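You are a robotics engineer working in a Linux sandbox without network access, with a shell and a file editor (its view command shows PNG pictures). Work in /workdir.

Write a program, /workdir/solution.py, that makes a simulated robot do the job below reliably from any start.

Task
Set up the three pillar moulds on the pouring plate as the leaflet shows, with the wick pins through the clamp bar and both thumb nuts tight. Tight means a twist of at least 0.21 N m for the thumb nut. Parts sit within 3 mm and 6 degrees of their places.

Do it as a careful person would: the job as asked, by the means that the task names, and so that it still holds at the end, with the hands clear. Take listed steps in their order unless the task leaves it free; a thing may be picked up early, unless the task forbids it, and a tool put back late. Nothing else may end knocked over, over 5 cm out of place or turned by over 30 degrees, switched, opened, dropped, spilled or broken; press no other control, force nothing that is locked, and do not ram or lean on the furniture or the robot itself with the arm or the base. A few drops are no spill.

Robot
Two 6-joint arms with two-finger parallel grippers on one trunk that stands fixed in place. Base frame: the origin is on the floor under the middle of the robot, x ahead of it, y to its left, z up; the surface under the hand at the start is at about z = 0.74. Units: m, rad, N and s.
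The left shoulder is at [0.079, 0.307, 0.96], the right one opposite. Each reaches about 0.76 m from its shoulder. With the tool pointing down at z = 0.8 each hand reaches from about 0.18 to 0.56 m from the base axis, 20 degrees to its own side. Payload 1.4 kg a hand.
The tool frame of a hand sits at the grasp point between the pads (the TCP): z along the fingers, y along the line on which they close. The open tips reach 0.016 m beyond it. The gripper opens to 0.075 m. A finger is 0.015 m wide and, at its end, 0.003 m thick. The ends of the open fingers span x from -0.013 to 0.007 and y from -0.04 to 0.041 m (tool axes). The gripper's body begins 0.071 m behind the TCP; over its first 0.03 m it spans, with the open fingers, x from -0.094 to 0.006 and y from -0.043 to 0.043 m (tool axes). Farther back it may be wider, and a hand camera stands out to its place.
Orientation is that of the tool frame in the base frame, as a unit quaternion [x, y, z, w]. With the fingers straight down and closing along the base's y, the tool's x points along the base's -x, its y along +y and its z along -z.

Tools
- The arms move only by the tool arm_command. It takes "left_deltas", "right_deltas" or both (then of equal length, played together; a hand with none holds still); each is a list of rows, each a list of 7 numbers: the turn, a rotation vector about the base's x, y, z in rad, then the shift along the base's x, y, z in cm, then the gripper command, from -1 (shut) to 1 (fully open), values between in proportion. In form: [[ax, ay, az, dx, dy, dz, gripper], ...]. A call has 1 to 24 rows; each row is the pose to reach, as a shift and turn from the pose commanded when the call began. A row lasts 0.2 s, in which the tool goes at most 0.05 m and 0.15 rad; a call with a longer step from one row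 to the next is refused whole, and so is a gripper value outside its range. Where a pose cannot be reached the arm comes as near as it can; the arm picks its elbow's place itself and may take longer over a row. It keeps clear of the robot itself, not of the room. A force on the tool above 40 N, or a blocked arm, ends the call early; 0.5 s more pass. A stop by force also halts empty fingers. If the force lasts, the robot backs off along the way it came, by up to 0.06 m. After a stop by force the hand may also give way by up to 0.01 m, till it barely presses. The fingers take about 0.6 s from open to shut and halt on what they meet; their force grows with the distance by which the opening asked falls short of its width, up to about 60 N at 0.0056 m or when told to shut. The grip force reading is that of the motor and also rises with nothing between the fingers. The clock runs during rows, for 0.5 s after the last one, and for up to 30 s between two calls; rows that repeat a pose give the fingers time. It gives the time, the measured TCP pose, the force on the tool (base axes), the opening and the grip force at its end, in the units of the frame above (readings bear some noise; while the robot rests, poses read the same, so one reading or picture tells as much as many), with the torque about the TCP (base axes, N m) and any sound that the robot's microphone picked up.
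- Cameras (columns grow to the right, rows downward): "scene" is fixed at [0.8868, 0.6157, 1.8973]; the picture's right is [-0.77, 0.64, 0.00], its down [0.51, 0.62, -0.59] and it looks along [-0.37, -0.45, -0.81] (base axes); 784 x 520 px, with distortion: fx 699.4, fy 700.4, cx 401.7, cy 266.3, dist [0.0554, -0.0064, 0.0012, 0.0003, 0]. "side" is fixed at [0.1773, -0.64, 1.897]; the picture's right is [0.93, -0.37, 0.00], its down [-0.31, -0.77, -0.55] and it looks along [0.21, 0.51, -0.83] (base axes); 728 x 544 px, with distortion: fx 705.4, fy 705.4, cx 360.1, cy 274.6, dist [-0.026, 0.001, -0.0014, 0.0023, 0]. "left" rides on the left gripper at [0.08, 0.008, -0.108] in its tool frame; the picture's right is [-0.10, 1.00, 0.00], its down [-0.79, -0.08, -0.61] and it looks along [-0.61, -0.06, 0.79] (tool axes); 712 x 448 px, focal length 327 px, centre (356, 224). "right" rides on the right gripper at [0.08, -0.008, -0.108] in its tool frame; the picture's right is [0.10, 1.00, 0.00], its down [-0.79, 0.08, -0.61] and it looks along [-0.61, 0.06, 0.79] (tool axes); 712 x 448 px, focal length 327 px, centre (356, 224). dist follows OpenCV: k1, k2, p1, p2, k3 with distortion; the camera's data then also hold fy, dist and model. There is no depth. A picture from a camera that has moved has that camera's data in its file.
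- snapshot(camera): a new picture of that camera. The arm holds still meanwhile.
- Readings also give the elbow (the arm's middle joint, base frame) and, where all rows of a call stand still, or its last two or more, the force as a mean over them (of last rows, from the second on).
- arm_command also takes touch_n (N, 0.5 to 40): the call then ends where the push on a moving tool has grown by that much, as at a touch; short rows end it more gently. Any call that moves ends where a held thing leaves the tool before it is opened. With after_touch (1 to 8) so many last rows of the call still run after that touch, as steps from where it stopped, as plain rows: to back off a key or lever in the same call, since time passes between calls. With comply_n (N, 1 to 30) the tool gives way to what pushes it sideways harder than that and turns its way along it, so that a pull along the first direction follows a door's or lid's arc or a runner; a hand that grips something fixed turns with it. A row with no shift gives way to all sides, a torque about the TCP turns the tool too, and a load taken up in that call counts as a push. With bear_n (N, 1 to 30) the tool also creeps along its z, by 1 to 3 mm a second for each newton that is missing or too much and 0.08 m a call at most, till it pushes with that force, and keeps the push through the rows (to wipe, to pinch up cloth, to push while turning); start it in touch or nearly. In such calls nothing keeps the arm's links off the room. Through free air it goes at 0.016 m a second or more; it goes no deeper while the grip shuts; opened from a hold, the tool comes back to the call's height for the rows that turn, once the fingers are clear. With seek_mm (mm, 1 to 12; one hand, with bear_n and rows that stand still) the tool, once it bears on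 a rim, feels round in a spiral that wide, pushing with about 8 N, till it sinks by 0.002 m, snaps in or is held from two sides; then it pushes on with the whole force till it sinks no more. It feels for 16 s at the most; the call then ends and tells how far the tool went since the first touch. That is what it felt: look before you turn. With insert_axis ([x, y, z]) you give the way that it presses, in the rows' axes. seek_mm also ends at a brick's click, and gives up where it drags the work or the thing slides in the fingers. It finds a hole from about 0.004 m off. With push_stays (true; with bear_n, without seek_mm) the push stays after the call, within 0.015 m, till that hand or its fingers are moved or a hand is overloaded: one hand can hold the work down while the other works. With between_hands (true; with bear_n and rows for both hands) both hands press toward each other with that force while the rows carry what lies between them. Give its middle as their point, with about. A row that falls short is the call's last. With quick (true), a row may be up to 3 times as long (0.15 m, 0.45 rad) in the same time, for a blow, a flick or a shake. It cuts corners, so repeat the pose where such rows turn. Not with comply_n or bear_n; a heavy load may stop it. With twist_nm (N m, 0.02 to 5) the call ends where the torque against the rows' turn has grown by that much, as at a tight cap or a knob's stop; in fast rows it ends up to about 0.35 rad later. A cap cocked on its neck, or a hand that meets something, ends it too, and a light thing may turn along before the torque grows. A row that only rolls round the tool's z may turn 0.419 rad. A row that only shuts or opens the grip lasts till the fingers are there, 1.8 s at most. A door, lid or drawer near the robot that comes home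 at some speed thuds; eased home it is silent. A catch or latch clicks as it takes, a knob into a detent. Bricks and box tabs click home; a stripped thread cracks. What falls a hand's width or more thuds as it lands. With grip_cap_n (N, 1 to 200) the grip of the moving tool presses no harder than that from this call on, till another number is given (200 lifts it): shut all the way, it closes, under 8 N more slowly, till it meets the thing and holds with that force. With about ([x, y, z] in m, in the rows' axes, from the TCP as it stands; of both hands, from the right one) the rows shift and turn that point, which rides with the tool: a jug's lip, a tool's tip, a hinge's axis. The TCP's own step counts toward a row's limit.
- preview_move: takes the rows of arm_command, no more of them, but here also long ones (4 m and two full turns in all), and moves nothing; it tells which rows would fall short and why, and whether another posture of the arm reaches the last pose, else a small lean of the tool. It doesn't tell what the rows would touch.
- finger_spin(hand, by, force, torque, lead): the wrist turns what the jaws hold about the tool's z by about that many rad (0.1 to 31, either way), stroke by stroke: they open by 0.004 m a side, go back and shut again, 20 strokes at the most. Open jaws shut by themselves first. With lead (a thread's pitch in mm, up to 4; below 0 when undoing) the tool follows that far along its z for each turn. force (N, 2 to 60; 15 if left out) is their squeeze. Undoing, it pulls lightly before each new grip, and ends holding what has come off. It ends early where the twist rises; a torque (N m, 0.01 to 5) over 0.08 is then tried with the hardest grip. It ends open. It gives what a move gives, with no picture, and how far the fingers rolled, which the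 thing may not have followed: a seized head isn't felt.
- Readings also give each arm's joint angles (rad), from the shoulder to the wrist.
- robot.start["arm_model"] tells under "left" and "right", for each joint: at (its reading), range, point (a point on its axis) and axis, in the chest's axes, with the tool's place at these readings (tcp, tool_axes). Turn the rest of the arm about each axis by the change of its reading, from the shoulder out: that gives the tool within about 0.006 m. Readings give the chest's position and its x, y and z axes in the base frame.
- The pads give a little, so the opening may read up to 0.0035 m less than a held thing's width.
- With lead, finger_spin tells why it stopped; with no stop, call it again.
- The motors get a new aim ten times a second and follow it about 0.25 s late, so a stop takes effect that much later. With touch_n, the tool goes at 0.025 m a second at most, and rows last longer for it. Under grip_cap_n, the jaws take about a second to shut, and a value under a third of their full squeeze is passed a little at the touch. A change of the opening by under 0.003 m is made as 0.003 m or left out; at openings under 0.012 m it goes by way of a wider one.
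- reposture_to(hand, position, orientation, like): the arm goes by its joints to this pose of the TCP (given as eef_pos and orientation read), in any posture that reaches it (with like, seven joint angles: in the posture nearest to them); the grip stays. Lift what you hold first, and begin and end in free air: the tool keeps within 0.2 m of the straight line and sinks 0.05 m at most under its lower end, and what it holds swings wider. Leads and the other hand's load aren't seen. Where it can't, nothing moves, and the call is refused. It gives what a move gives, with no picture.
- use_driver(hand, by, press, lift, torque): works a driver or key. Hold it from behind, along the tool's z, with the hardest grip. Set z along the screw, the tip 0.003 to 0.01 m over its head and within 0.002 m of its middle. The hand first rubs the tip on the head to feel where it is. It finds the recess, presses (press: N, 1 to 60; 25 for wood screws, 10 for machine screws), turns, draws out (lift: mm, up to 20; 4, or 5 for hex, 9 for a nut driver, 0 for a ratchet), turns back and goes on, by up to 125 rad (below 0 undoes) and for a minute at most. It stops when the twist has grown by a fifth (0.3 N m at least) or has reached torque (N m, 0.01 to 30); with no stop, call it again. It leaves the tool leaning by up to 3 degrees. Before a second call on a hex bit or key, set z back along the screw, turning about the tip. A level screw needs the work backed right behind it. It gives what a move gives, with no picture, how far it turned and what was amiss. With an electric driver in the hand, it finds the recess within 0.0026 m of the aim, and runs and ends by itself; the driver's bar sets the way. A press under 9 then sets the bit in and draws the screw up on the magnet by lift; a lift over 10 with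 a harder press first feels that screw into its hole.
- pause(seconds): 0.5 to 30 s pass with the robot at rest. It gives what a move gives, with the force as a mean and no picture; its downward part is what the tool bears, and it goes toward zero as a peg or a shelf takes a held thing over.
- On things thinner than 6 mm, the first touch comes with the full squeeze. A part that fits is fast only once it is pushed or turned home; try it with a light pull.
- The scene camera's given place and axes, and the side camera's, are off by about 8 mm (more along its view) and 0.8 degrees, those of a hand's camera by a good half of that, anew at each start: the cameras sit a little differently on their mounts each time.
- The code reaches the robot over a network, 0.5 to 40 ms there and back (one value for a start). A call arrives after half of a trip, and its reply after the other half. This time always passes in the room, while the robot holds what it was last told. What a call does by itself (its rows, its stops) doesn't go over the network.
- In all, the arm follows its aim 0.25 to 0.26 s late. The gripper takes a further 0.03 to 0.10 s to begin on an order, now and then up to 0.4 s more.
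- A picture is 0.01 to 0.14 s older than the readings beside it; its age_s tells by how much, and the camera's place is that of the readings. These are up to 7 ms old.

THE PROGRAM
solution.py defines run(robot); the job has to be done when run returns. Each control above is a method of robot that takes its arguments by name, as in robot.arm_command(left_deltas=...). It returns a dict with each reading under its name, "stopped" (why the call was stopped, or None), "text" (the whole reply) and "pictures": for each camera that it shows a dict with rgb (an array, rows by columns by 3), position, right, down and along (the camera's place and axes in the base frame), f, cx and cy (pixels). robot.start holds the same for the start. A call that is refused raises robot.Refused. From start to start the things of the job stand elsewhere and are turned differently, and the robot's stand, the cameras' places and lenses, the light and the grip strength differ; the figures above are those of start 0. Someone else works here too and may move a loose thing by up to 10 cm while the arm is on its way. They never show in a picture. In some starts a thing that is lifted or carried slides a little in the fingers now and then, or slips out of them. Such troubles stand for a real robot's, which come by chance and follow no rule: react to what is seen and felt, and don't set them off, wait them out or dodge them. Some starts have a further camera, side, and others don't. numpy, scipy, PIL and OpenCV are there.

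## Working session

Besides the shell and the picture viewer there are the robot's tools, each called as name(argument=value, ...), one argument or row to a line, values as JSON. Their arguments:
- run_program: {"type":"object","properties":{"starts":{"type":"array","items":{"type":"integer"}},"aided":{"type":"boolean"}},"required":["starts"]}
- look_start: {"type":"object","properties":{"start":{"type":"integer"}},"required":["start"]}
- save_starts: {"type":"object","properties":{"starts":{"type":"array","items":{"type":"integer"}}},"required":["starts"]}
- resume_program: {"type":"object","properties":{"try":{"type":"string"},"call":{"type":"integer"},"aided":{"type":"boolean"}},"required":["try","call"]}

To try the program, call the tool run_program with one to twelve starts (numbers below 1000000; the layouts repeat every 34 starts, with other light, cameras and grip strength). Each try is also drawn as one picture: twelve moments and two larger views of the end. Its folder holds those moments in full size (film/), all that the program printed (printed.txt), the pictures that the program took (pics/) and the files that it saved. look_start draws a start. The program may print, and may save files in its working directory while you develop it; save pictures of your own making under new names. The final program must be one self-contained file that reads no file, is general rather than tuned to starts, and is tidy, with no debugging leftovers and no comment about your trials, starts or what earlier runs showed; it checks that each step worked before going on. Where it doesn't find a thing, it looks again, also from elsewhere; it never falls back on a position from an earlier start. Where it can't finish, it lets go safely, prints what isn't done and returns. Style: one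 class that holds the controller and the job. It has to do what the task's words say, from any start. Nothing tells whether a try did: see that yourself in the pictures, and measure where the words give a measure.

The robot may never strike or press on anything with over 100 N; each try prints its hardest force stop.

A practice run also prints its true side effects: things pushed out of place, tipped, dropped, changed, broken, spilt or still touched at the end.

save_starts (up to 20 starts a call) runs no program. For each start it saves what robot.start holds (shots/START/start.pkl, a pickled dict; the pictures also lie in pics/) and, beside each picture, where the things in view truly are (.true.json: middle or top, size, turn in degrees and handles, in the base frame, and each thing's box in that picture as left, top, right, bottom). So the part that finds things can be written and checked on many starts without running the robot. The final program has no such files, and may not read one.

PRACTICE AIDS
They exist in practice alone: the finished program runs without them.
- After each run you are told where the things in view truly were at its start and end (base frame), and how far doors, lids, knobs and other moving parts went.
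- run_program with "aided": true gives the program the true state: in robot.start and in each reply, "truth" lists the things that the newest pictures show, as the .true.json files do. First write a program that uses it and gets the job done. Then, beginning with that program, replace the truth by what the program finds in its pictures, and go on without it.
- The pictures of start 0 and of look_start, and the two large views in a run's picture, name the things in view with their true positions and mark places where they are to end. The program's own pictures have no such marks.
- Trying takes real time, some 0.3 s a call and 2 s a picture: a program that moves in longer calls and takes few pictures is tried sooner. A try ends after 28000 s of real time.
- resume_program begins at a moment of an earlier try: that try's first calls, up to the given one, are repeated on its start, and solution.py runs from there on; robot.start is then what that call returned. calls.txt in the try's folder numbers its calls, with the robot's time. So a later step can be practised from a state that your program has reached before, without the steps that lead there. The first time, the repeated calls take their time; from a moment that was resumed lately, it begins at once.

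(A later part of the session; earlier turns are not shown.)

run_program(
  starts=[114,115,116,117,118,119,120,121,122,123,124,125],
  aided=false,
)

```text
start 114: the program ran to its end; ended at 1224 s after 627 calls; force stops 0; side effects: none; picture: runs/054_start114/film.png
truly, at the start (base frame, m): pouring plate middle [0.41, 0.125, 0.822], turned -91.0 degrees; hexagon seal middle [0.355, 0.356, 0.761], turned -91.0 degrees; wick pin middle [0.456, 0.444, 0.805], turned -91.0 degrees; hexagon mould tube middle [0.246, -0.102, 0.793], turned -91.0 degrees; round seal middle [0.255, 0.357, 0.761], turned -91.0 degrees; wick pin middle [0.356, 0.446, 0.805], turned -91.0 degrees; round mould tube middle [0.446, -0.106, 0.793], turned -91.0 degrees; square seal middle [0.455, 0.354, 0.761], turned -91.0 degrees; wick pin middle [0.256, 0.447, 0.805], turned -91.0 degrees; square mould tube middle [0.346, -0.104, 0.793], turned -91.0 degrees; clamp bar middle [0.307, 0.099, 0.757], turned 91.0 degrees; nylon collar middle [0.245, -0.192, 0.755], turned -91.0 degrees; nylon collar middle [0.31, -0.194, 0.755], turned -91.0 degrees; thumb nut middle [0.38, -0.195, 0.758], turned -91.0 degrees; thumb nut middle [0.45, -0.196, 0.758], turned -91.0 degrees; lavender pane middle [0.503, 0.62, 0.807], turned -90.0 degrees
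truly, at the end (base frame, m): pouring plate middle [0.41, 0.125, 0.822], turned -91.0 degrees; hexagon seal middle [0.411, 0.203, 0.773], turned -151.0 degrees; wick pin middle [0.408, 0.047, 0.829], turned -111.0 degrees; hexagon mould tube middle [0.411, 0.203, 0.817], turned -92.0 degrees; round seal middle [0.409, 0.125, 0.773], turned -156.0 degrees; wick pin middle [0.409, 0.126, 0.829], turned -171.0 degrees; round mould tube middle [0.409, 0.126, 0.817], turned -74.0 degrees; square seal middle [0.408, 0.047, 0.773], turned -92.0 degrees; wick pin middle [0.411, 0.203, 0.829], turned -162.0 degrees; square mould tube middle [0.408, 0.047, 0.817], turned -92.0 degrees; clamp bar middle [0.41, 0.126, 0.866], turned 88.0 degrees; nylon collar middle [0.413, 0.255, 0.876], turned -114.0 degrees; nylon collar middle [0.407, -0.004, 0.876], turned -95.0 degrees; thumb nut middle [0.413, 0.255, 0.888], turned -103.0 degrees; thumb nut middle [0.407, -0.005, 0.888], turned -29.0 degrees; lavender pane middle [0.503, 0.62, 0.807], turned -90.0 degrees

start 115: the program ran to its end; ended at 1174 s after 661 calls; force stops 0; side effects: none; picture: runs/054_start115/film.png
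truly, at the start (base frame, m): pouring plate middle [0.408, 0.23, 0.822], turned -90.0 degrees; hexagon seal middle [0.348, 0.46, 0.761], turned -90.0 degrees; wick pin middle [0.448, 0.55, 0.805], turned -90.0 degrees; hexagon mould tube middle [0.248, 0.0, 0.793], turned -90.0 degrees; round seal middle [0.248, 0.46, 0.761], turned -90.0 degrees; wick pin middle [0.348, 0.55, 0.805], turned -90.0 degrees; round mould tube middle [0.448, 0.0, 0.793], turned -90.0 degrees; square seal middle [0.448, 0.46, 0.761], turned -90.0 degrees; wick pin middle [0.248, 0.55, 0.805], turned -90.0 degrees; square mould tube middle [0.348, 0.0, 0.793], turned -90.0 degrees; clamp bar middle [0.258, 0.23, 0.757], turned -90.0 degrees; nylon collar middle [0.248, -0.09, 0.755], turned -90.0 degrees; nylon collar middle [0.313, -0.09, 0.755], turned -90.0 degrees; thumb nut middle [0.383, -0.09, 0.758], turned -90.0 degrees; thumb nut middle [0.453, -0.09, 0.758], turned -90.0 degrees; pillar mould work board middle [0.348, 0.23, 0.745], turned -90.0 degrees
truly, at the end (base frame, m): pouring plate middle [0.407, 0.231, 0.822], turned -90.0 degrees; hexagon seal middle [0.407, 0.309, 0.773], turned -90.0 degrees; wick pin middle [0.407, 0.153, 0.829], turned -173.0 degrees; hexagon mould tube middle [0.407, 0.309, 0.817], turned -90.0 degrees; round seal middle [0.407, 0.231, 0.773], turned -88.0 degrees; round mould tube middle [0.406, 0.231, 0.817], turned -59.0 degrees; square seal middle [0.407, 0.153, 0.773], turned -91.0 degrees; wick pin middle [0.407, 0.309, 0.829], turned -170.0 degrees; square mould tube middle [0.407, 0.153, 0.817], turned -92.0 degrees; clamp bar middle [0.408, 0.231, 0.866], turned -90.0 degrees; nylon collar middle [0.408, 0.36, 0.876], turned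 54.0 degrees; nylon collar middle [0.407, 0.101, 0.876], turned -117.0 degrees; thumb nut middle [0.408, 0.361, 0.888], turned -85.0 degrees; thumb nut middle [0.407, 0.101, 0.888], turned -50.0 degrees; pillar mould work board middle [0.348, 0.23, 0.745], turned -90.0 degrees; lavender pane middle [0.503, 0.72, 0.807], turned -90.0 degrees

start 116: the program ran to its end; ended at 744 s after 411 calls; force stops 0; side effects: none; picture: runs/054_start116/film.png
truly, at the start (base frame, m): pouring plate middle [0.563, 0.041, 0.822], turned -91.0 degrees; hexagon seal middle [0.507, 0.272, 0.761], turned -91.0 degrees; wick pin middle [0.609, 0.36, 0.805], turned -91.0 degrees; hexagon mould tube middle [0.398, -0.186, 0.793], turned -91.0 degrees; round seal middle [0.407, 0.274, 0.761], turned -91.0 degrees; wick pin middle [0.509, 0.362, 0.805], turned -91.0 degrees; round mould tube middle [0.598, -0.19, 0.793], turned -91.0 degrees; square seal middle [0.607, 0.27, 0.761], turned -91.0 degrees; wick pin middle [0.409, 0.364, 0.805], turned -91.0 degrees; square mould tube middle [0.498, -0.188, 0.793], turned -91.0 degrees; clamp bar middle [0.413, 0.044, 0.757], turned -91.0 degrees; nylon collar middle [0.397, -0.276, 0.755], turned -91.0 degrees; nylon collar middle [0.462, -0.277, 0.755], turned -91.0 degrees; thumb nut middle [0.532, -0.278, 0.758], turned -91.0 degrees; thumb nut middle [0.602, -0.28, 0.758], turned -91.0 degrees; pillar mould work board middle [0.503, 0.042, 0.745], turned -91.0 degrees
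truly, at the end (base frame, m): pouring plate middle [0.523, 0.041, 0.822], turned -89.0 degrees; hexagon seal middle [0.522, 0.118, 0.773], turned -89.0 degrees; wick pin middle [0.523, -0.037, 0.829], turned -138.0 degrees; hexagon mould tube middle [0.522, 0.118, 0.817], turned -30.0 degrees; round seal middle [0.523, 0.04, 0.773], turned -111.0 degrees; wick pin middle [0.523, 0.041, 0.829], turned -128.0 degrees; round mould tube middle [0.523, 0.04, 0.817], turned -84.0 degrees; square seal middle [0.524, -0.037, 0.773], turned -90.0 degrees; wick pin middle [0.522, 0.119, 0.829], turned -63.0 degrees; square mould tube middle [0.524, -0.037, 0.817], turned -90.0 degrees; clamp bar middle [0.523, 0.04, 0.866], turned -89.0 degrees; nylon collar middle [0.419, 0.069, 0.755], turned -62.0 degrees; nylon collar middle [0.521, 0.171, 0.876], turned -43.0 degrees; thumb nut middle [0.532, -0.278, 0.758], turned -91.0 degrees; thumb nut middle [0.602, -0.28, 0.758], turned -91.0 degrees
Stopped, as the plate is not where it was. Not done: collar on the right stud; thumb nut on the left stud; thumb nut on the right stud; left nut run down; right nut run down; left nut tight; right nut tight; left nut checked

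start 117: the program ran to its end; ended at 1305 s after 696 calls; force stops 0; side effects: none; picture: runs/054_start117/film.png
truly, at the start (base frame, m): pouring plate middle [0.565, 0.198, 0.822], turned -93.0 degrees; hexagon seal middle [0.515, 0.431, 0.761], turned -93.0 degrees; wick pin middle [0.619, 0.516, 0.805], turned -93.0 degrees; hexagon mould tube middle [0.395, -0.024, 0.793], turned -93.0 degrees; round seal middle [0.415, 0.435, 0.761], turned -93.0 degrees; wick pin middle [0.519, 0.521, 0.805], turned -93.0 degrees; round mould tube middle [0.594, -0.033, 0.793], turned -93.0 degrees; square seal middle [0.615, 0.426, 0.761], turned -93.0 degrees; wick pin middle [0.419, 0.525, 0.805], turned -93.0 degrees; square mould tube middle [0.494, -0.029, 0.793], turned -93.0 degrees; clamp bar middle [0.415, 0.205, 0.757], turned -93.0 degrees; nylon collar middle [0.39, -0.114, 0.755], turned -93.0 degrees; nylon collar middle [0.455, -0.117, 0.755], turned -93.0 degrees; thumb nut middle [0.525, -0.12, 0.758], turned -93.0 degrees; thumb nut middle [0.595, -0.124, 0.758], turned -93.0 degrees
truly, at the end (base frame, m): pouring plate middle [0.499, 0.202, 0.822], turned -92.0 degrees; hexagon seal middle [0.503, 0.28, 0.773], turned -93.0 degrees; wick pin middle [0.496, 0.123, 0.829], turned -137.0 degrees; hexagon mould tube middle [0.503, 0.28, 0.817], turned -93.0 degrees; round seal middle [0.499, 0.203, 0.773], turned -67.0 degrees; wick pin middle [0.5, 0.202, 0.829], turned -127.0 degrees; round mould tube middle [0.499, 0.203, 0.817], turned -79.0 degrees; square seal middle [0.497, 0.123, 0.773], turned -92.0 degrees; wick pin middle [0.502, 0.28, 0.829], turned -161.0 degrees; square mould tube middle [0.497, 0.123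, 0.817], turned -93.0 degrees; clamp bar middle [0.499, 0.202, 0.866], turned 88.0 degrees; nylon collar middle [0.505, 0.331, 0.876], turned -29.0 degrees; nylon collar middle [0.495, 0.072, 0.876], turned -83.0 degrees; thumb nut middle [0.495, 0.072, 0.888], turned -155.0 degrees; thumb nut middle [0.504, 0.332, 0.888], turned -103.0 degrees

start 118: the program ran to its end; ended at 1085 s after 686 calls; force stops 0; side effects: none; picture: runs/054_start118/film.png
truly, at the start (base frame, m): pouring plate middle [0.552, 0.281, 0.822], turned -89.0 degrees; hexagon seal middle [0.486, 0.509, 0.761], turned -89.0 degrees; wick pin middle [0.584, 0.602, 0.805], turned -89.0 degrees; hexagon mould tube middle [0.398, 0.047, 0.793], turned -89.0 degrees; round seal middle [0.386, 0.506, 0.761], turned -89.0 degrees; wick pin middle [0.484, 0.599, 0.805], turned -89.0 degrees; round mould tube middle [0.598, 0.052, 0.793], turned -89.0 degrees; square seal middle [0.586, 0.512, 0.761], turned -89.0 degrees; wick pin middle [0.384, 0.596, 0.805], turned -89.0 degrees; square mould tube middle [0.498, 0.049, 0.793], turned -89.0 degrees; clamp bar middle [0.43, 0.312, 0.757], turned -84.0 degrees; nylon collar middle [0.401, -0.043, 0.755], turned -89.0 degrees; nylon collar middle [0.465, -0.042, 0.755], turned -89.0 degrees; thumb nut middle [0.535, -0.04, 0.758], turned -89.0 degrees; thumb nut middle [0.605, -0.038, 0.758], turned -89.0 degrees; pillar mould work board middle [0.492, 0.279, 0.745], turned -89.0 degrees
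truly, at the end (base frame, m): pouring plate middle [0.502, 0.28, 0.822], turned -89.0 degrees; hexagon seal middle [0.501, 0.358, 0.773], turned -89.0 degrees; wick pin middle [0.505, 0.202, 0.829], turned -137.0 degrees; hexagon mould tube middle [0.501, 0.358, 0.817], turned -89.0 degrees; round seal middle [0.502, 0.279, 0.773], turned 161.0 degrees; wick pin middle [0.502, 0.279, 0.829], turned -128.0 degrees; round mould tube middle [0.502, 0.279, 0.817], turned -69.0 degrees; square seal middle [0.505, 0.202, 0.773], turned -88.0 degrees; wick pin middle [0.501, 0.358, 0.829], turned -167.0 degrees; square mould tube middle [0.505, 0.202, 0.817], turned -89.0 degrees; clamp bar middle [0.503, 0.281, 0.866], turned -89.0 degrees; nylon collar middle [0.5, 0.411, 0.876], turned -13.0 degrees; nylon collar middle [0.505, 0.15, 0.876], turned -52.0 degrees; thumb nut middle [0.499, 0.41, 0.888], turned -51.0 degrees; thumb nut middle [0.505, 0.15, 0.888], turned -89.0 degrees; pillar mould work board middle [0.492, 0.279, 0.745], turned -89.0 degrees

start 119: the program ran to its end; ended at 1110 s after 654 calls; force stops 0; side effects: none; picture: runs/054_start119/film.png
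truly, at the start (base frame, m): pouring plate middle [0.553, 0.275, 0.822], turned -90.0 degrees; hexagon seal middle [0.491, 0.504, 0.761], turned -90.0 degrees; wick pin middle [0.59, 0.595, 0.805], turned -90.0 degrees; hexagon mould tube middle [0.394, 0.043, 0.793], turned -90.0 degrees; round seal middle [0.391, 0.503, 0.761], turned -90.0 degrees; wick pin middle [0.49, 0.594, 0.805], turned -90.0 degrees; round mould tube middle [0.594, 0.045, 0.793], turned -90.0 degrees; square seal middle [0.591, 0.505, 0.761], turned -90.0 degrees; wick pin middle [0.39, 0.593, 0.805], turned -90.0 degrees; square mould tube middle [0.494, 0.044, 0.793], turned -90.0 degrees; clamp bar middle [0.466, 0.279, 0.757], turned 91.0 degrees; nylon collar middle [0.395, -0.047, 0.755], turned -90.0 degrees; nylon collar middle [0.46, -0.046, 0.755], turned -90.0 degrees; thumb nut middle [0.53, -0.046, 0.758], turned -90.0 degrees; thumb nut middle [0.6, -0.045, 0.758], turned -90.0 degrees; pillar mould work board middle [0.493, 0.274, 0.745], turned -90.0 degrees
truly, at the end (base frame, m): pouring plate middle [0.521, 0.275, 0.822], turned -89.0 degrees; hexagon seal middle [0.52, 0.353, 0.773], turned -89.0 degrees; wick pin middle [0.522, 0.197, 0.829], turned -132.0 degrees; hexagon mould tube middle [0.52, 0.353, 0.817], turned -90.0 degrees; round seal middle [0.52, 0.276, 0.773], turned -66.0 degrees; wick pin middle [0.52, 0.276, 0.829], turned -128.0 degrees; round mould tube middle [0.52, 0.276, 0.817], turned -65.0 degrees; square seal middle [0.522, 0.197, 0.773], turned -90.0 degrees; wick pin middle [0.52, 0.353, 0.829], turned -178.0 degrees; square mould tube middle [0.522, 0.197, 0.817], turned -90.0 degrees; clamp bar middle [0.521, 0.275, 0.866], turned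 -89.0 degrees; nylon collar middle [0.52, 0.405, 0.876], turned -28.0 degrees; nylon collar middle [0.523, 0.145, 0.876], turned -57.0 degrees; thumb nut middle [0.519, 0.405, 0.888], turned -68.0 degrees; thumb nut middle [0.523, 0.145, 0.888], turned -75.0 degrees; pillar mould work board middle [0.492, 0.274, 0.745], turned -90.0 degrees

start 120: the program ran to its end; ended at 1158 s after 624 calls; force stops 0; side effects: none; picture: runs/054_start120/film.png
truly, at the start (base frame, m): pouring plate middle [0.51, 0.275, 0.822], turned -89.0 degrees; hexagon seal middle [0.448, 0.505, 0.761], turned -89.0 degrees; wick pin middle [0.547, 0.595, 0.805], turned -89.0 degrees; hexagon mould tube middle [0.352, 0.044, 0.793], turned -89.0 degrees; round seal middle [0.348, 0.504, 0.761], turned -89.0 degrees; wick pin middle [0.447, 0.595, 0.805], turned -89.0 degrees; round mould tube middle [0.552, 0.046, 0.793], turned -89.0 degrees; square seal middle [0.548, 0.505, 0.761], turned -89.0 degrees; wick pin middle [0.347, 0.594, 0.805], turned -89.0 degrees; square mould tube middle [0.452, 0.045, 0.793], turned -89.0 degrees; clamp bar middle [0.365, 0.229, 0.757], turned 60.0 degrees; nylon collar middle [0.353, -0.046, 0.755], turned -89.0 degrees; nylon collar middle [0.418, -0.046, 0.755], turned -89.0 degrees; thumb nut middle [0.488, -0.045, 0.758], turned -89.0 degrees; thumb nut middle [0.558, -0.044, 0.758], turned -89.0 degrees; pillar mould work board middle [0.45, 0.275, 0.745], turned -89.0 degrees
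truly, at the end (base frame, m): pouring plate middle [0.509, 0.275, 0.822], turned -90.0 degrees; hexagon seal middle [0.509, 0.353, 0.773], turned -150.0 degrees; wick pin middle [0.509, 0.197, 0.829], turned -127.0 degrees; hexagon mould tube middle [0.509, 0.353, 0.817], turned -90.0 degrees; round seal middle [0.509, 0.275, 0.773], turned 175.0 degrees; wick pin middle [0.508, 0.275, 0.829], turned -126.0 degrees; round mould tube middle [0.508, 0.276, 0.817], turned -58.0 degrees; square seal middle [0.51, 0.197, 0.773], turned -91.0 degrees; wick pin middle [0.508, 0.353, 0.829], turned 146.0 degrees; square mould tube middle [0.51, 0.197, 0.817], turned -91.0 degrees; clamp bar middle [0.509, 0.275, 0.866], turned 90.0 degrees; nylon collar middle [0.509, 0.405, 0.876], turned -31.0 degrees; nylon collar middle [0.51, 0.145, 0.876], turned -59.0 degrees; thumb nut middle [0.508, 0.405, 0.888], turned -92.0 degrees; thumb nut middle [0.51, 0.145, 0.888], turned -71.0 degrees; pillar mould work board middle [0.45, 0.275, 0.745], turned -89.0 degrees

start 121: the program ran to its end; ended at 1063 s after 614 calls; force stops 0; side effects: none; picture: runs/054_start121/film.png
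truly, at the start (base frame, m): pouring plate middle [0.5, 0.187, 0.822], turned -88.0 degrees; hexagon seal middle [0.432, 0.415, 0.761], turned -88.0 degrees; wick pin middle [0.529, 0.508, 0.805], turned -88.0 degrees; hexagon mould tube middle [0.347, -0.048, 0.793], turned -88.0 degrees; round seal middle [0.332, 0.412, 0.761], turned -88.0 degrees; wick pin middle [0.429, 0.505, 0.805], turned -88.0 degrees; round mould tube middle [0.547, -0.041, 0.793], turned -88.0 degrees; square seal middle [0.532, 0.419, 0.761], turned -88.0 degrees; wick pin middle [0.329, 0.502, 0.805], turned -88.0 degrees; square mould tube middle [0.447, -0.045, 0.793], turned -88.0 degrees; clamp bar middle [0.371, 0.149, 0.757], turned -92.0 degrees; nylon collar middle [0.35, -0.138, 0.755], turned -88.0 degrees; nylon collar middle [0.415, -0.136, 0.755], turned -88.0 degrees; thumb nut middle [0.485, -0.133, 0.758], turned -88.0 degrees; thumb nut middle [0.555, -0.131, 0.758], turned -88.0 degrees; pillar mould work board middle [0.44, 0.185, 0.745], turned -88.0 degrees
truly, at the end (base frame, m): pouring plate middle [0.499, 0.187, 0.822], turned -88.0 degrees; hexagon seal middle [0.497, 0.265, 0.773], turned -149.0 degrees; wick pin middle [0.502, 0.11, 0.829], turned -138.0 degrees; hexagon mould tube middle [0.497, 0.265, 0.817], turned -89.0 degrees; round seal middle [0.499, 0.187, 0.773], turned 170.0 degrees; wick pin middle [0.499, 0.187, 0.829], turned -133.0 degrees; round mould tube middle [0.499, 0.187, 0.817], turned -65.0 degrees; square seal middle [0.502, 0.109, 0.773], turned -88.0 degrees; wick pin middle [0.496, 0.265, 0.829], turned 152.0 degrees; square mould tube middle [0.503, 0.109, 0.817], turned -89.0 degrees; clamp bar middle [0.499, 0.187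, 0.866], turned 92.0 degrees; nylon collar middle [0.496, 0.316, 0.876], turned -27.0 degrees; nylon collar middle [0.503, 0.057, 0.876], turned -66.0 degrees; thumb nut middle [0.495, 0.317, 0.888], turned -25.0 degrees; thumb nut middle [0.504, 0.057, 0.888], turned -70.0 degrees; pillar mould work board middle [0.44, 0.185, 0.745], turned -88.0 degrees

start 122: the program ran to its end; ended at 1134 s after 642 calls; force stops 0; side effects: none; picture: runs/054_start122/film.png
truly, at the start (base frame, m): pouring plate middle [0.465, 0.139, 0.822], turned -92.0 degrees; hexagon seal middle [0.412, 0.371, 0.761], turned -92.0 degrees; wick pin middle [0.515, 0.458, 0.805], turned -92.0 degrees; hexagon mould tube middle [0.297, -0.085, 0.793], turned -92.0 degrees; round seal middle [0.312, 0.374, 0.761], turned -92.0 degrees; wick pin middle [0.415, 0.461, 0.805], turned -92.0 degrees; round mould tube middle [0.497, -0.092, 0.793], turned -92.0 degrees; square seal middle [0.512, 0.368, 0.761], turned -92.0 degrees; wick pin middle [0.315, 0.464, 0.805], turned -92.0 degrees; square mould tube middle [0.397, -0.089, 0.793], turned -92.0 degrees; clamp bar middle [0.315, 0.144, 0.757], turned -92.0 degrees; nylon collar middle [0.294, -0.175, 0.755], turned -92.0 degrees; nylon collar middle [0.359, -0.178, 0.755], turned -92.0 degrees; thumb nut middle [0.429, -0.18, 0.758], turned -92.0 degrees; thumb nut middle [0.499, -0.182, 0.758], turned -92.0 degrees; lavender pane middle [0.553, 0.62, 0.807], turned -90.0 degrees
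truly, at the end (base frame, m): pouring plate middle [0.465, 0.139, 0.822], turned -92.0 degrees; hexagon seal middle [0.468, 0.217, 0.773], turned -152.0 degrees; wick pin middle [0.462, 0.061, 0.829], turned -142.0 degrees; hexagon mould tube middle [0.468, 0.217, 0.817], turned -93.0 degrees; round seal middle [0.465, 0.139, 0.773], turned 165.0 degrees; wick pin middle [0.465, 0.14, 0.829], turned -127.0 degrees; round mould tube middle [0.465, 0.14, 0.817], turned -67.0 degrees; square seal middle [0.462, 0.061, 0.773], turned -93.0 degrees; wick pin middle [0.468, 0.217, 0.829], turned 137.0 degrees; square mould tube middle [0.462, 0.061, 0.817], turned -3.0 degrees; clamp bar middle [0.465, 0.139, 0.866], turned -92.0 degrees; nylon collar middle [0.47, 0.269, 0.876], turned -31.0 degrees; nylon collar middle [0.46, 0.01, 0.876], turned -87.0 degrees; thumb nut middle [0.47, 0.269, 0.888], turned -64.0 degrees; thumb nut middle [0.46, 0.009, 0.888], turned -59.0 degrees; lavender pane middle [0.553, 0.62, 0.807], turned -90.0 degrees

start 123: the program ran to its end; ended at 2971 s after 731 calls; force stops 0; side effects: none; picture: runs/054_start123/film.png
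truly, at the start (base frame, m): pouring plate middle [0.455, 0.129, 0.822], turned -89.0 degrees; hexagon seal middle [0.391, 0.358, 0.761], turned -89.0 degrees; wick pin middle [0.49, 0.45, 0.805], turned -89.0 degrees; hexagon mould tube middle [0.3, -0.104, 0.793], turned -89.0 degrees; round seal middle [0.291, 0.356, 0.761], turned -89.0 degrees; wick pin middle [0.39, 0.448, 0.805], turned -89.0 degrees; round mould tube middle [0.5, -0.1, 0.793], turned -89.0 degrees; square seal middle [0.491, 0.36, 0.761], turned -89.0 degrees; wick pin middle [0.29, 0.446, 0.805], turned -89.0 degrees; square mould tube middle [0.4, -0.102, 0.793], turned -89.0 degrees; clamp bar middle [0.305, 0.126, 0.757], turned -89.0 degrees; nylon collar middle [0.301, -0.194, 0.755], turned -89.0 degrees; nylon collar middle [0.366, -0.193, 0.755], turned -89.0 degrees; thumb nut middle [0.436, -0.191, 0.758], turned -89.0 degrees; thumb nut middle [0.506, -0.19, 0.758], turned -89.0 degrees; lavender pane middle [0.553, 0.62, 0.807], turned -90.0 degrees
truly, at the end (base frame, m): pouring plate middle [0.455, 0.129, 0.822], turned -89.0 degrees; hexagon seal middle [0.454, 0.208, 0.773], turned -149.0 degrees; wick pin middle [0.457, 0.052, 0.829], turned -142.0 degrees; hexagon mould tube middle [0.3, -0.104, 0.793], turned -89.0 degrees; round seal middle [0.455, 0.128, 0.773], turned 160.0 degrees; wick pin middle [0.455, 0.129, 0.829], turned -145.0 degrees; round mould tube middle [0.5, -0.1, 0.793], turned -89.0 degrees; square seal middle [0.457, 0.051, 0.773], turned -90.0 degrees; wick pin middle [0.454, 0.207, 0.829], turned 156.0 degrees; square mould tube middle [0.457, 0.051, 0.817], turned 0.0 degrees; clamp bar middle [0.305, 0.126, 0.757], turned -89.0 degrees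; nylon collar middle [0.301, -0.194, 0.755], turned -89.0 degrees; nylon collar middle [0.366, -0.193, 0.755], turned -89.0 degrees; thumb nut middle [0.436, -0.191, 0.758], turned -89.0 degrees; thumb nut middle [0.506, -0.19, 0.758], turned -89.0 degrees; lavender pane middle [0.553, 0.62, 0.807], turned -90.0 degrees
Stopped, as no round tube is to be seen. Not done: round tube at the round pocket; hexagon tube at the hexagon pocket; clamp bar on; collar on the left stud; collar on the right stud; thumb nut on the left stud; thumb nut on the right stud; left nut run down; right nut run down; left nut tight; right nut tight; left nut checked

start 124: the program ran to its end; ended at 1060 s after 599 calls; force stops 0; side effects: none; picture: runs/054_start124/film.png
truly, at the start (base frame, m): pouring plate middle [0.458, 0.139, 0.822], turned -90.0 degrees; hexagon seal middle [0.4, 0.37, 0.761], turned -90.0 degrees; wick pin middle [0.501, 0.459, 0.805], turned -90.0 degrees; hexagon mould tube middle [0.296, -0.089, 0.793], turned -90.0 degrees; round seal middle [0.3, 0.371, 0.761], turned -90.0 degrees; wick pin middle [0.401, 0.46, 0.805], turned -90.0 degrees; round mould tube middle [0.496, -0.091, 0.793], turned -90.0 degrees; square seal middle [0.5, 0.369, 0.761], turned -90.0 degrees; wick pin middle [0.301, 0.461, 0.805], turned -90.0 degrees; square mould tube middle [0.396, -0.09, 0.793], turned -90.0 degrees; clamp bar middle [0.308, 0.14, 0.757], turned -90.0 degrees; nylon collar middle [0.296, -0.179, 0.755], turned -90.0 degrees; nylon collar middle [0.361, -0.18, 0.755], turned -90.0 degrees; thumb nut middle [0.431, -0.18, 0.758], turned -90.0 degrees; thumb nut middle [0.501, -0.181, 0.758], turned -90.0 degrees; lavender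 pane middle [0.553, 0.62, 0.807], turned -90.0 degrees
truly, at the end (base frame, m): pouring plate middle [0.458, 0.14, 0.822], turned -91.0 degrees; hexagon seal middle [0.459, 0.218, 0.773], turned -151.0 degrees; wick pin middle [0.457, 0.061, 0.829], turned -130.0 degrees; hexagon mould tube middle [0.459, 0.218, 0.817], turned -91.0 degrees; round seal middle [0.459, 0.14, 0.773], turned 178.0 degrees; wick pin middle [0.458, 0.14, 0.829], turned -141.0 degrees; round mould tube middle [0.459, 0.139, 0.817], turned -58.0 degrees; square seal middle [0.458, 0.061, 0.773], turned -91.0 degrees; wick pin middle [0.459, 0.218, 0.829], turned 147.0 degrees; square mould tube middle [0.458, 0.061, 0.817], turned -1.0 degrees; clamp bar middle [0.458, 0.139, 0.866], turned -91.0 degrees; nylon collar middle [0.46, 0.269, 0.876], turned -22.0 degrees; nylon collar middle [0.456, 0.01, 0.876], turned -77.0 degrees; thumb nut middle [0.46, 0.27, 0.888], turned -62.0 degrees; thumb nut middle [0.457, 0.01, 0.888], turned -46.0 degrees; lavender pane middle [0.553, 0.62, 0.807], turned -90.0 degrees

start 125: the program ran to its end; ended at 1159 s after 677 calls; force stops 0; side effects: none; picture: runs/054_start125/film.png
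truly, at the start (base frame, m): pouring plate middle [0.564, 0.295, 0.822], turned -92.0 degrees; hexagon seal middle [0.511, 0.526, 0.761], turned -92.0 degrees; wick pin middle [0.614, 0.613, 0.805], turned -92.0 degrees; hexagon mould tube middle [0.398, 0.069, 0.793], turned -92.0 degrees; round seal middle [0.411, 0.529, 0.761], turned -92.0 degrees; wick pin middle [0.514, 0.616, 0.805], turned -92.0 degrees; round mould tube middle [0.598, 0.064, 0.793], turned -92.0 degrees; square seal middle [0.611, 0.524, 0.761], turned -92.0 degrees; wick pin middle [0.414, 0.619, 0.805], turned -92.0 degrees; square mould tube middle [0.498, 0.067, 0.793], turned -92.0 degrees; clamp bar middle [0.441, 0.269, 0.757], turned -73.0 degrees; nylon collar middle [0.395, -0.021, 0.755], turned -92.0 degrees; nylon collar middle [0.46, -0.022, 0.755], turned -92.0 degrees; thumb nut middle [0.53, -0.024, 0.758], turned -92.0 degrees; thumb nut middle [0.6, -0.026, 0.758], turned -92.0 degrees; pillar mould work board middle [0.504, 0.296, 0.745], turned -92.0 degrees
truly, at the end (base frame, m): pouring plate middle [0.507, 0.297, 0.822], turned -93.0 degrees; hexagon seal middle [0.512, 0.375, 0.773], turned -94.0 degrees; wick pin middle [0.504, 0.22, 0.829], turned -129.0 degrees; hexagon mould tube middle [0.512, 0.375, 0.817], turned -95.0 degrees; round seal middle [0.507, 0.297, 0.773], turned -69.0 degrees; wick pin middle [0.506, 0.297, 0.829], turned -127.0 degrees; round mould tube middle [0.506, 0.297, 0.817], turned -79.0 degrees; square seal middle [0.504, 0.219, 0.773], turned -94.0 degrees; wick pin middle [0.511, 0.374, 0.829], turned 175.0 degrees; square mould tube middle [0.504, 0.219, 0.817], turned -94.0 degrees; clamp bar middle [0.508, 0.297, 0.866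], turned 87.0 degrees; nylon collar middle [0.515, 0.426, 0.876], turned -41.0 degrees; nylon collar middle [0.501, 0.167, 0.876], turned -78.0 degrees; thumb nut middle [0.514, 0.427, 0.888], turned -118.0 degrees; thumb nut middle [0.501, 0.167, 0.888], turned -32.0 degrees; pillar mould work board middle [0.504, 0.297, 0.745], turned -92.0 degrees
```

```bash
cd /workdir; ls runs/054_start116 runs/054_start123; tail -30 runs/054_start116/calls.txt | cut -c1-200; ls runs/054_start116/pics | tail -30; cat src/z_dev.py
```

```text
runs/054_start116:
calls.txt
film
film.png
pics
printed.txt
solution.py

runs/054_start123:
calls.txt
film
film.png
pics
printed.txt
solution.py
382 674.8 s arm_command
383 674.8 s snapshot
384 679.5 s arm_command
385 683.1 s arm_command
386 683.1 s snapshot
387 687.7 s arm_command
388 691.5 s arm_command
389 691.5 s snapshot
390 696.0 s arm_command
391 699.6 s arm_command
392 699.6 s snapshot
393 704.1 s arm_command
394 707.8 s arm_command
395 707.9 s snapshot
396 712.5 s arm_command
397 716.0 s arm_command
398 716.0 s snapshot
399 720.7 s arm_command
400 724.5 s arm_command
401 724.5 s snapshot
402 729.0 s arm_command
403 729.0 s snapshot
404 731.1 s arm_command
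405 732.6 s arm_command
406 733.4 s arm_command
407 734.5 s arm_command
408 736.5 s arm_command
409 736.5 s snapshot
410 740.2 s arm_command
411 743.6 s arm_command
408_left.json
408_left.png
411_left.json
411_left.png
414_left.json
414_left.png
417_left.json
417_left.png
421_left.json
421_left.png
424_left.json
424_left.png
427_left.json
427_left.png
430_left.json
430_left.png
434_left.json
434_left.png
437_left.json
437_left.png
440_left.json
440_left.png
443_left.json
443_left.png
446_left.json
446_left.png
449_left.json
449_left.png
455_left.json
455_left.png


import time, pickle, os, traceback
np.set_printoptions(precision=2, suppress=True, linewidth=220)
NM = lambda n: n.replace(' mould', '').replace('pouring ', '').replace('nylon ', '')
Base = MouldRack
say = print


def print(*a, **k):
    if os.getcwd() == '/workdir':
        return say(*a, **k)
    with open('log.txt', 'a') as f:
        say(*a, file=f)


class Dev(Base):
    calls = 0

    def __init__(self, robot):
        super().__init__(robot)
        self.note(robot.start)

    def note(self, r):
        self.now = r.get('truth') or []

    def command(self, arm, aims, **k):
        self.calls += 1
        try:
            return super().command(arm, aims, **k)
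        finally:
            ex = {a: b for a, b in self.reply.items() if 'reach' in a or 'sound' in a}
            if self.reply['stopped'] or ex:
                print('   !', self.calls, self.reply['time_s'], self.reply['stopped'], ex, self.where(arm.tool)[:3, 3].round(), round(arm.opening, 1))

    def anchor(self, arm):
        self.calls += 1
        print('  ANCHOR', self.calls)
        super().anchor(arm)

    def picture(self, arm):
        r = self.robot.snapshot(camera=arm.hand)
        self.calls += 1
        self.note(r)
        if os.path.exists('/workdir/dev/dump'):
            self.dump(f'lk_{self.calls}.pkl', hand=arm.hand, shot=r['pictures'][arm.hand], truth=self.now)
        return r['pictures'][arm.hand]

    def study(self, view):
        t0, arm = time.process_time(), view.arm
        C0 = self.where(arm.camera)
        L0 = arm.load and arm.load.T
        things = list(self.things)
        aligned = super().study(view)
        d = gap(C0, self.where(arm.camera))
        slid = '' if arm.load is None else f' slid {gap(L0, arm.load.T)[:3].round(1)} {(gap(L0, arm.load.T)[3:] / DEG).round(1)}'
        print(f"  look {self.calls} {arm.hand} t={self.reply['time_s']}{'' if aligned else ' UNALIGNED'}", d[:3].round(1), (d[3:] / DEG).round(1),
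              ' '.join(f"{t.name[0]}{t.name.split()[-1][:2]}{t.score:.2f}" for t in things if t.score is not None), round(time.process_time() - t0, 1), slid)
        return aligned

    def adopt(self, view, finds):
        print('  finds', [(f.name, round(float(f.fit.score), 2), (self.where(view.arm.camera) @ f.seen)[:2, 3].round().tolist()) for f in sorted(finds, key=lambda f: -f.fit.score)], round(time.process_time()))
        super().adopt(view, finds)

    def forget(self, thing):
        print('  FORGET', thing.name, self.where(thing)[:3, 3].round(), thing.score)
        super().forget(thing)

    def compare(self, things=None):
        for t in things or self.things:
            W = self.where(t)
            c = put(W, t.shape.middle)[0]
            cands = [x for x in self.now if NM(x['name']) == t.name]
            if cands:
                x = min(cands, key=lambda x: np.linalg.norm(1000 * np.array(x['centre']) - c))
                pl = [p for p in self.now if NM(p['name']) == 'plate']
                rel = pl and put(inv(pose([*(1000 * np.array(pl[0]['centre'][:2])), BOARD], yaw=heading(self.where(self.plate)))), 1000 * np.array([x['centre']]))[0].round(1)
                print('   cmp', t.name, c.round(1), (c - 1000 * np.array(x['centre'])).round(1), round(heading(W) / DEG, 1), x.get('yaw'), 'tilt', x.get('tilt'), 'rel', rel)

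    def dump(self, name, **more):
        nodes = [t for t in self.nodes if hasattr(t, 'shape')]
        shapes = [t.shape for t in nodes]
        for t in nodes:
            t.shape = None if t.shape is self.kit[t.name] else t.shape
        d = {k: v for k, v in self.__dict__.items() if k not in ('robot', 'kit')}
        d['reply'] = {k: v for k, v in self.reply.items() if k != 'pictures'}
        pickle.dump({**d, **more}, open(name, 'wb'))
        for t, shape in zip(nodes, shapes):
            t.shape = shape

    def save(self, stage):
        self.stage = stage
        self.dump(f'ck_{self.calls}.pkl')
        print(f'CHECKPOINT stage {stage} call {self.calls} t={self.reply["time_s"]} cpu={time.process_time():.0f} clock={time.strftime("%H:%M:%S")}')

    @classmethod
    def load(cls, name, robot=None):
        m = cls.__new__(cls)
        m.__dict__.update(pickle.load(open(name, 'rb')))
        m.robot, m.kit, m.mishaps = robot, kit(), 0
        if 'picture' in m.__dict__:
            m.shot = m.__dict__.pop('picture')
        for t in m.nodes:
            if hasattr(t, 'shape'):
                t.tries = getattr(t, 'tries', 0)
                t.shape = t.shape or m.kit[t.name]
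                t.shape.flips, t.shape.leans, t.shape.stages = m.kit[t.name].flips, m.kit[t.name].leans, m.kit[t.name].stages
        if not hasattr(m, 'done'):
            m.done, m.shaken = {'parts found', 'plate within reach'}, False
            for t in m.things:
                if t.placed:
                    x = t.T[0, 3]
                    t.placed = 'clamp bar on' if t.name == 'clamp bar' else f"{t.name} on the {HANDS[int(x > 0)]} stud" if abs(x) > 100 else f"{t.name} at the {list(POCKETS)[round(x / 78) + 1]} pocket"
                    m.done.add(t.placed)
        return m

    @classmethod
    def start(cls, robot):
        if robot.start.get('time_s', 0) == 0 and 'arm_model' in robot.start:
            m = cls(robot)
            m.stage = 0
            return m
        return cls.load(open('/workdir/dev/resume.txt').read().strip(), robot)

    def settle(self, arm, T, points, *a):
        n = self.calls
        ok = super().settle(arm, T, points, *a)
        if not ok or self.calls - n > 3:
            print('  settle', ok, self.calls - n, (put(self.where(arm.tool), points) - put(T, points)).round(1).tolist(), 'sag', (1000 * arm.sag).round(), 'fr', (1000 * arm.friction).round())
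        return ok

    def jaws(self, arm, opening, **k):
        super().jaws(arm, opening, **k)
        if k:
            print('  jaws', round(arm.opening, 1), self.reply[arm.hand + '_finger_force'])

    def approach(self, thing, plan):
        if plan.cost < np.inf:
            print(' grasp', thing.name, round(plan.cost, 1), plan.arm.hand, round(np.arctan2(plan.link[0, 2], -plan.link[2, 2]) / DEG))
        super().approach(thing, plan)

    def draw_plate(self):
        self.chatty = True
        try:
            super().draw_plate()
        finally:
            self.chatty = False
            self.compare()

    def glide(self, arm, T, **k):
        done = super().glide(arm, T, **k)
        if getattr(self, 'chatty', 0) and 'wrench' in k:
            print('   pull', k['wrench'][:3].round(), gap(self.where(arm.tool), T)[:3].round(1), (gap(self.where(arm.tool), T)[3:] / DEG).round(1), self.reply[arm.hand + '_ft_force'])
        return done

    def short_of(self, thing, seat):
        off = super().short_of(thing, seat)
        print('    off', off[:3].round(1), (off[3:] / DEG).round(1), [self.reply[h + '_ft_force'] for h in HANDS if self.arms[h].load is thing])
        return off

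    def release(self, arm, *a):
        thing = arm.load
        try:
            super().release(arm, *a)
        finally:
            self.compare([thing])

    def twist_felt(self, arm, nut):
        tq = super().twist_felt(arm, nut)
        print(f'    twist {tq:.2f} yaw {heading(self.where(arm.tool)) / DEG:.0f} h {nut.T[2, 3] - CLAMPED:.1f}', self.reply[arm.hand + '_ft_force'], round(arm.opening, 1),
              [(x['centre'][2], x.get('yaw')) for x in self.now if x['name'][-3:] == 'nut'])
        return tq

    def swing(self, point):
        s = super().swing(point)
        print(' swing', s.arm.hand, round(s.value, 1), (s.yaws[[0, -1]] / DEG).round(), round(np.arccos(-s.link[2, 2]) / DEG))
        return s

    def attempt(self, step):
        def logged():
            try:
                return step()
            except Exception as e:
                print(' TROUBLE', self.calls, self.reply['time_s'], repr(e))
                say('TROUBLE', self.calls, str(e)[:60])
                open('truth.txt', 'a').write(f"{self.calls} {[(NM(x['name']), x['centre'], x.get('tilt')) for x in self.now]}\n")
                self.dump(f'tr_{self.calls}.pkl')
                raise
        return super().attempt(logged)

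    def advance(self):
        print('STEP', len(self.done), self.steps()[0][0])
        self.stage = len(self.done)
        super().advance()

    def confirm(self, finds):
        print('  fallen', [(f.name, round(float(f.merit), 2), put(inv(self.site) @ f.W, self.kit[f.name].middle)[0].round().tolist(), round(np.arccos(f.W[2, 2]) / DEG)) for f in sorted(finds, key=lambda f: -f.merit)[:4]], round(time.process_time()))
        super().confirm(finds)

    def shows(self, thing):
        ok = super().shows(thing)
        print('  confirmed' if ok else '  refuted', thing.name, round(np.arccos(self.where(thing)[2, 2]) / DEG))
        self.compare([thing])
        return ok

    def go(self, last=99):
        while self.steps() and len(self.done) <= last:
            trouble = self.attempt(self.advance)
            if trouble:
                print('FAILED', self.steps()[0][0], trouble)
                say('FAILED', self.steps()[0][0], trouble)
                break
            self.save(len(self.done))
        print('let go', self.attempt(self.let_go), self.reply['time_s'])
```

View /workdir/runs/054_start116/film.png

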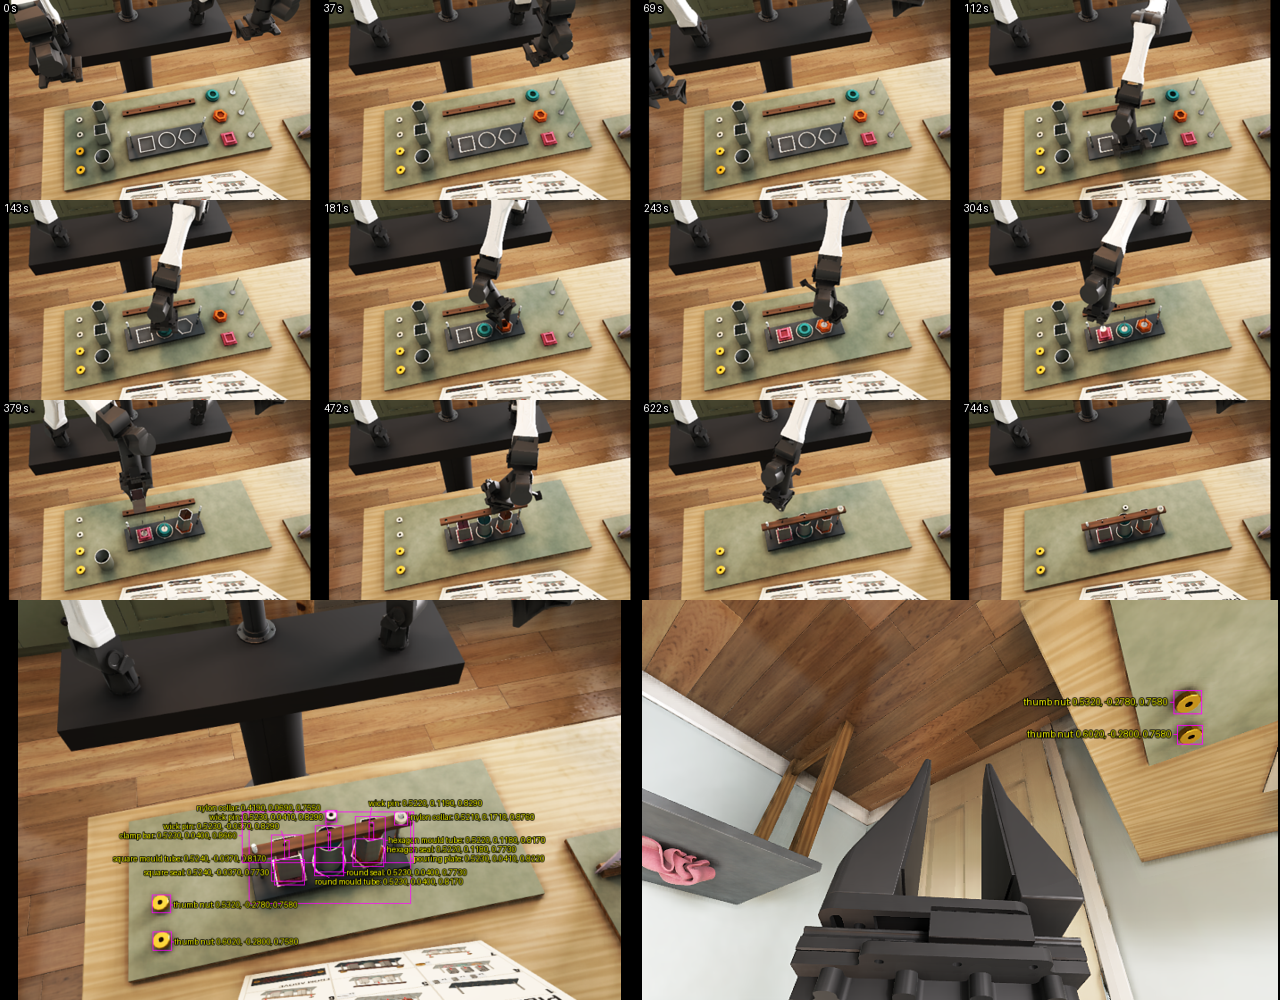

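```bash
cd /workdir; ls runs/054_start116/pics/*.png | tail -26 | xargs -n1 basename | tr '\n' ' '; sed -n 325,385p runs/054_start116/calls.txt | tr '\n' ';'; cat dev/mont.py; cat runs/054_start116/pics/455_left.json
```

```text
359_left.png 365_left.png 369_right.png 371_right.png 380_right.png 382_right.png 386_right.png 390_right.png 395_left.png 397_left.png 404_left.png 408_left.png 411_left.png 414_left.png 417_left.png 421_left.png 424_left.png 427_left.png 430_left.png 434_left.png 437_left.png 440_left.png 443_left.png 446_left.png 449_left.png 455_left.png 325 545.4 s snapshot;326 551.4 s arm_command;327 556.1 s arm_command;328 556.2 s snapshot;329 558.0 s arm_command;330 558.0 s snapshot;331 559.2 s arm_command;332 560.0 s arm_command;333 560.7 s arm_command;334 561.5 s arm_command;335 563.0 s arm_command;336 564.4 s arm_command;337 570.8 s arm_command;338 575.7 s arm_command;339 575.7 s snapshot;340 576.9 s arm_command;341 576.9 s snapshot;342 577.8 s arm_command;343 579.5 s arm_command;344 581.3 s arm_command;345 581.3 s snapshot;346 582.3 s arm_command;347 583.2 s arm_command;348 585.2 s arm_command;349 585.2 s snapshot;350 590.2 s arm_command;351 594.5 s arm_command;352 599.7 s arm_command;353 599.8 s snapshot;354 601.6 s arm_command;355 601.6 s snapshot;356 602.9 s arm_command;357 603.6 s arm_command;358 605.4 s arm_command;359 606.7 s arm_command;360 612.4 s arm_command;361 616.9 s arm_command;362 617.0 s snapshot;363 621.6 s arm_command;364 625.2 s arm_command;365 625.2 s snapshot;366 629.9 s arm_command;367 633.4 s arm_command;368 633.5 s snapshot;369 638.1 s arm_command;370 641.6 s arm_command;371 641.7 s snapshot;372 646.4 s arm_command;373 649.9 s arm_command;374 650.0 s snapshot;375 654.6 s arm_command;376 658.2 s arm_command;377 658.2 s snapshot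;378 663.0 s arm_command;379 666.5 s arm_command;380 666.6 s snapshot;381 671.2 s arm_command;382 674.8 s arm_command;383 674.8 s snapshot;384 679.5 s arm_command;385 683.1 s arm_command;import sys, cv2, numpy as np, glob
# usage: mont.py out cols [rot] files...
def mont(files,out,cols=2,rot=False,scale=1.0,crop=None):
    ims=[]
    for f in files:
        im=cv2.imread(f) if isinstance(f,str) else f
        if crop: im=im[crop[1]:crop[3],crop[0]:crop[2]]
        if rot: im=im[::-1,::-1]
        im=cv2.resize(im,None,fx=scale,fy=scale,interpolation=cv2.INTER_CUBIC if scale>1 else cv2.INTER_AREA)
        if isinstance(f,str): cv2.putText(im,f.split('/')[-1][:-4],(5,15),0,0.5,(0,0,255),1)
        ims.append(im)
    H=max(i.shape[0] for i in ims);W=max(i.shape[1] for i in ims)
    rows=(len(ims)+cols-1)//cols
    S=np.zeros((H*rows,W*cols,3),np.uint8)
    for k,im in enumerate(ims): S[k//cols*H:k//cols*H+im.shape[0],k%cols*W:k%cols*W+im.shape[1]]=im
    cv2.imwrite(out,S)
if __name__=='__main__':
    import argparse
    a=argparse.ArgumentParser();a.add_argument('files',nargs='+');a.add_argument('-o',default='/workdir/v/m.png');a.add_argument('-c',type=int,default=2);a.add_argument('-r',action='store_true');a.add_argument('-s',type=float,default=1);a.add_argument('--crop',type=int,nargs=4)
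    a=a.parse_args(); mont(a.files,a.o,a.c,a.r,a.s,a.crop)
{"position": [0.2672, 0.1622, 0.8489], "right": [0.5192, 0.8533, 0.0486], "down": [0.1932, -0.1726, 0.9659], "along": [0.8326, -0.492, -0.2544], "f": 327.3, "cx": 356.0, "cy": 224.0, "age_s": 0.027}
```

```bash
cd /workdir; P=runs/054_start116/pics; python3 dev/mont.py $P/{395,397,404,408,411,414}_left.png -c 2 -s 0.9
```

```text
(no output)
```

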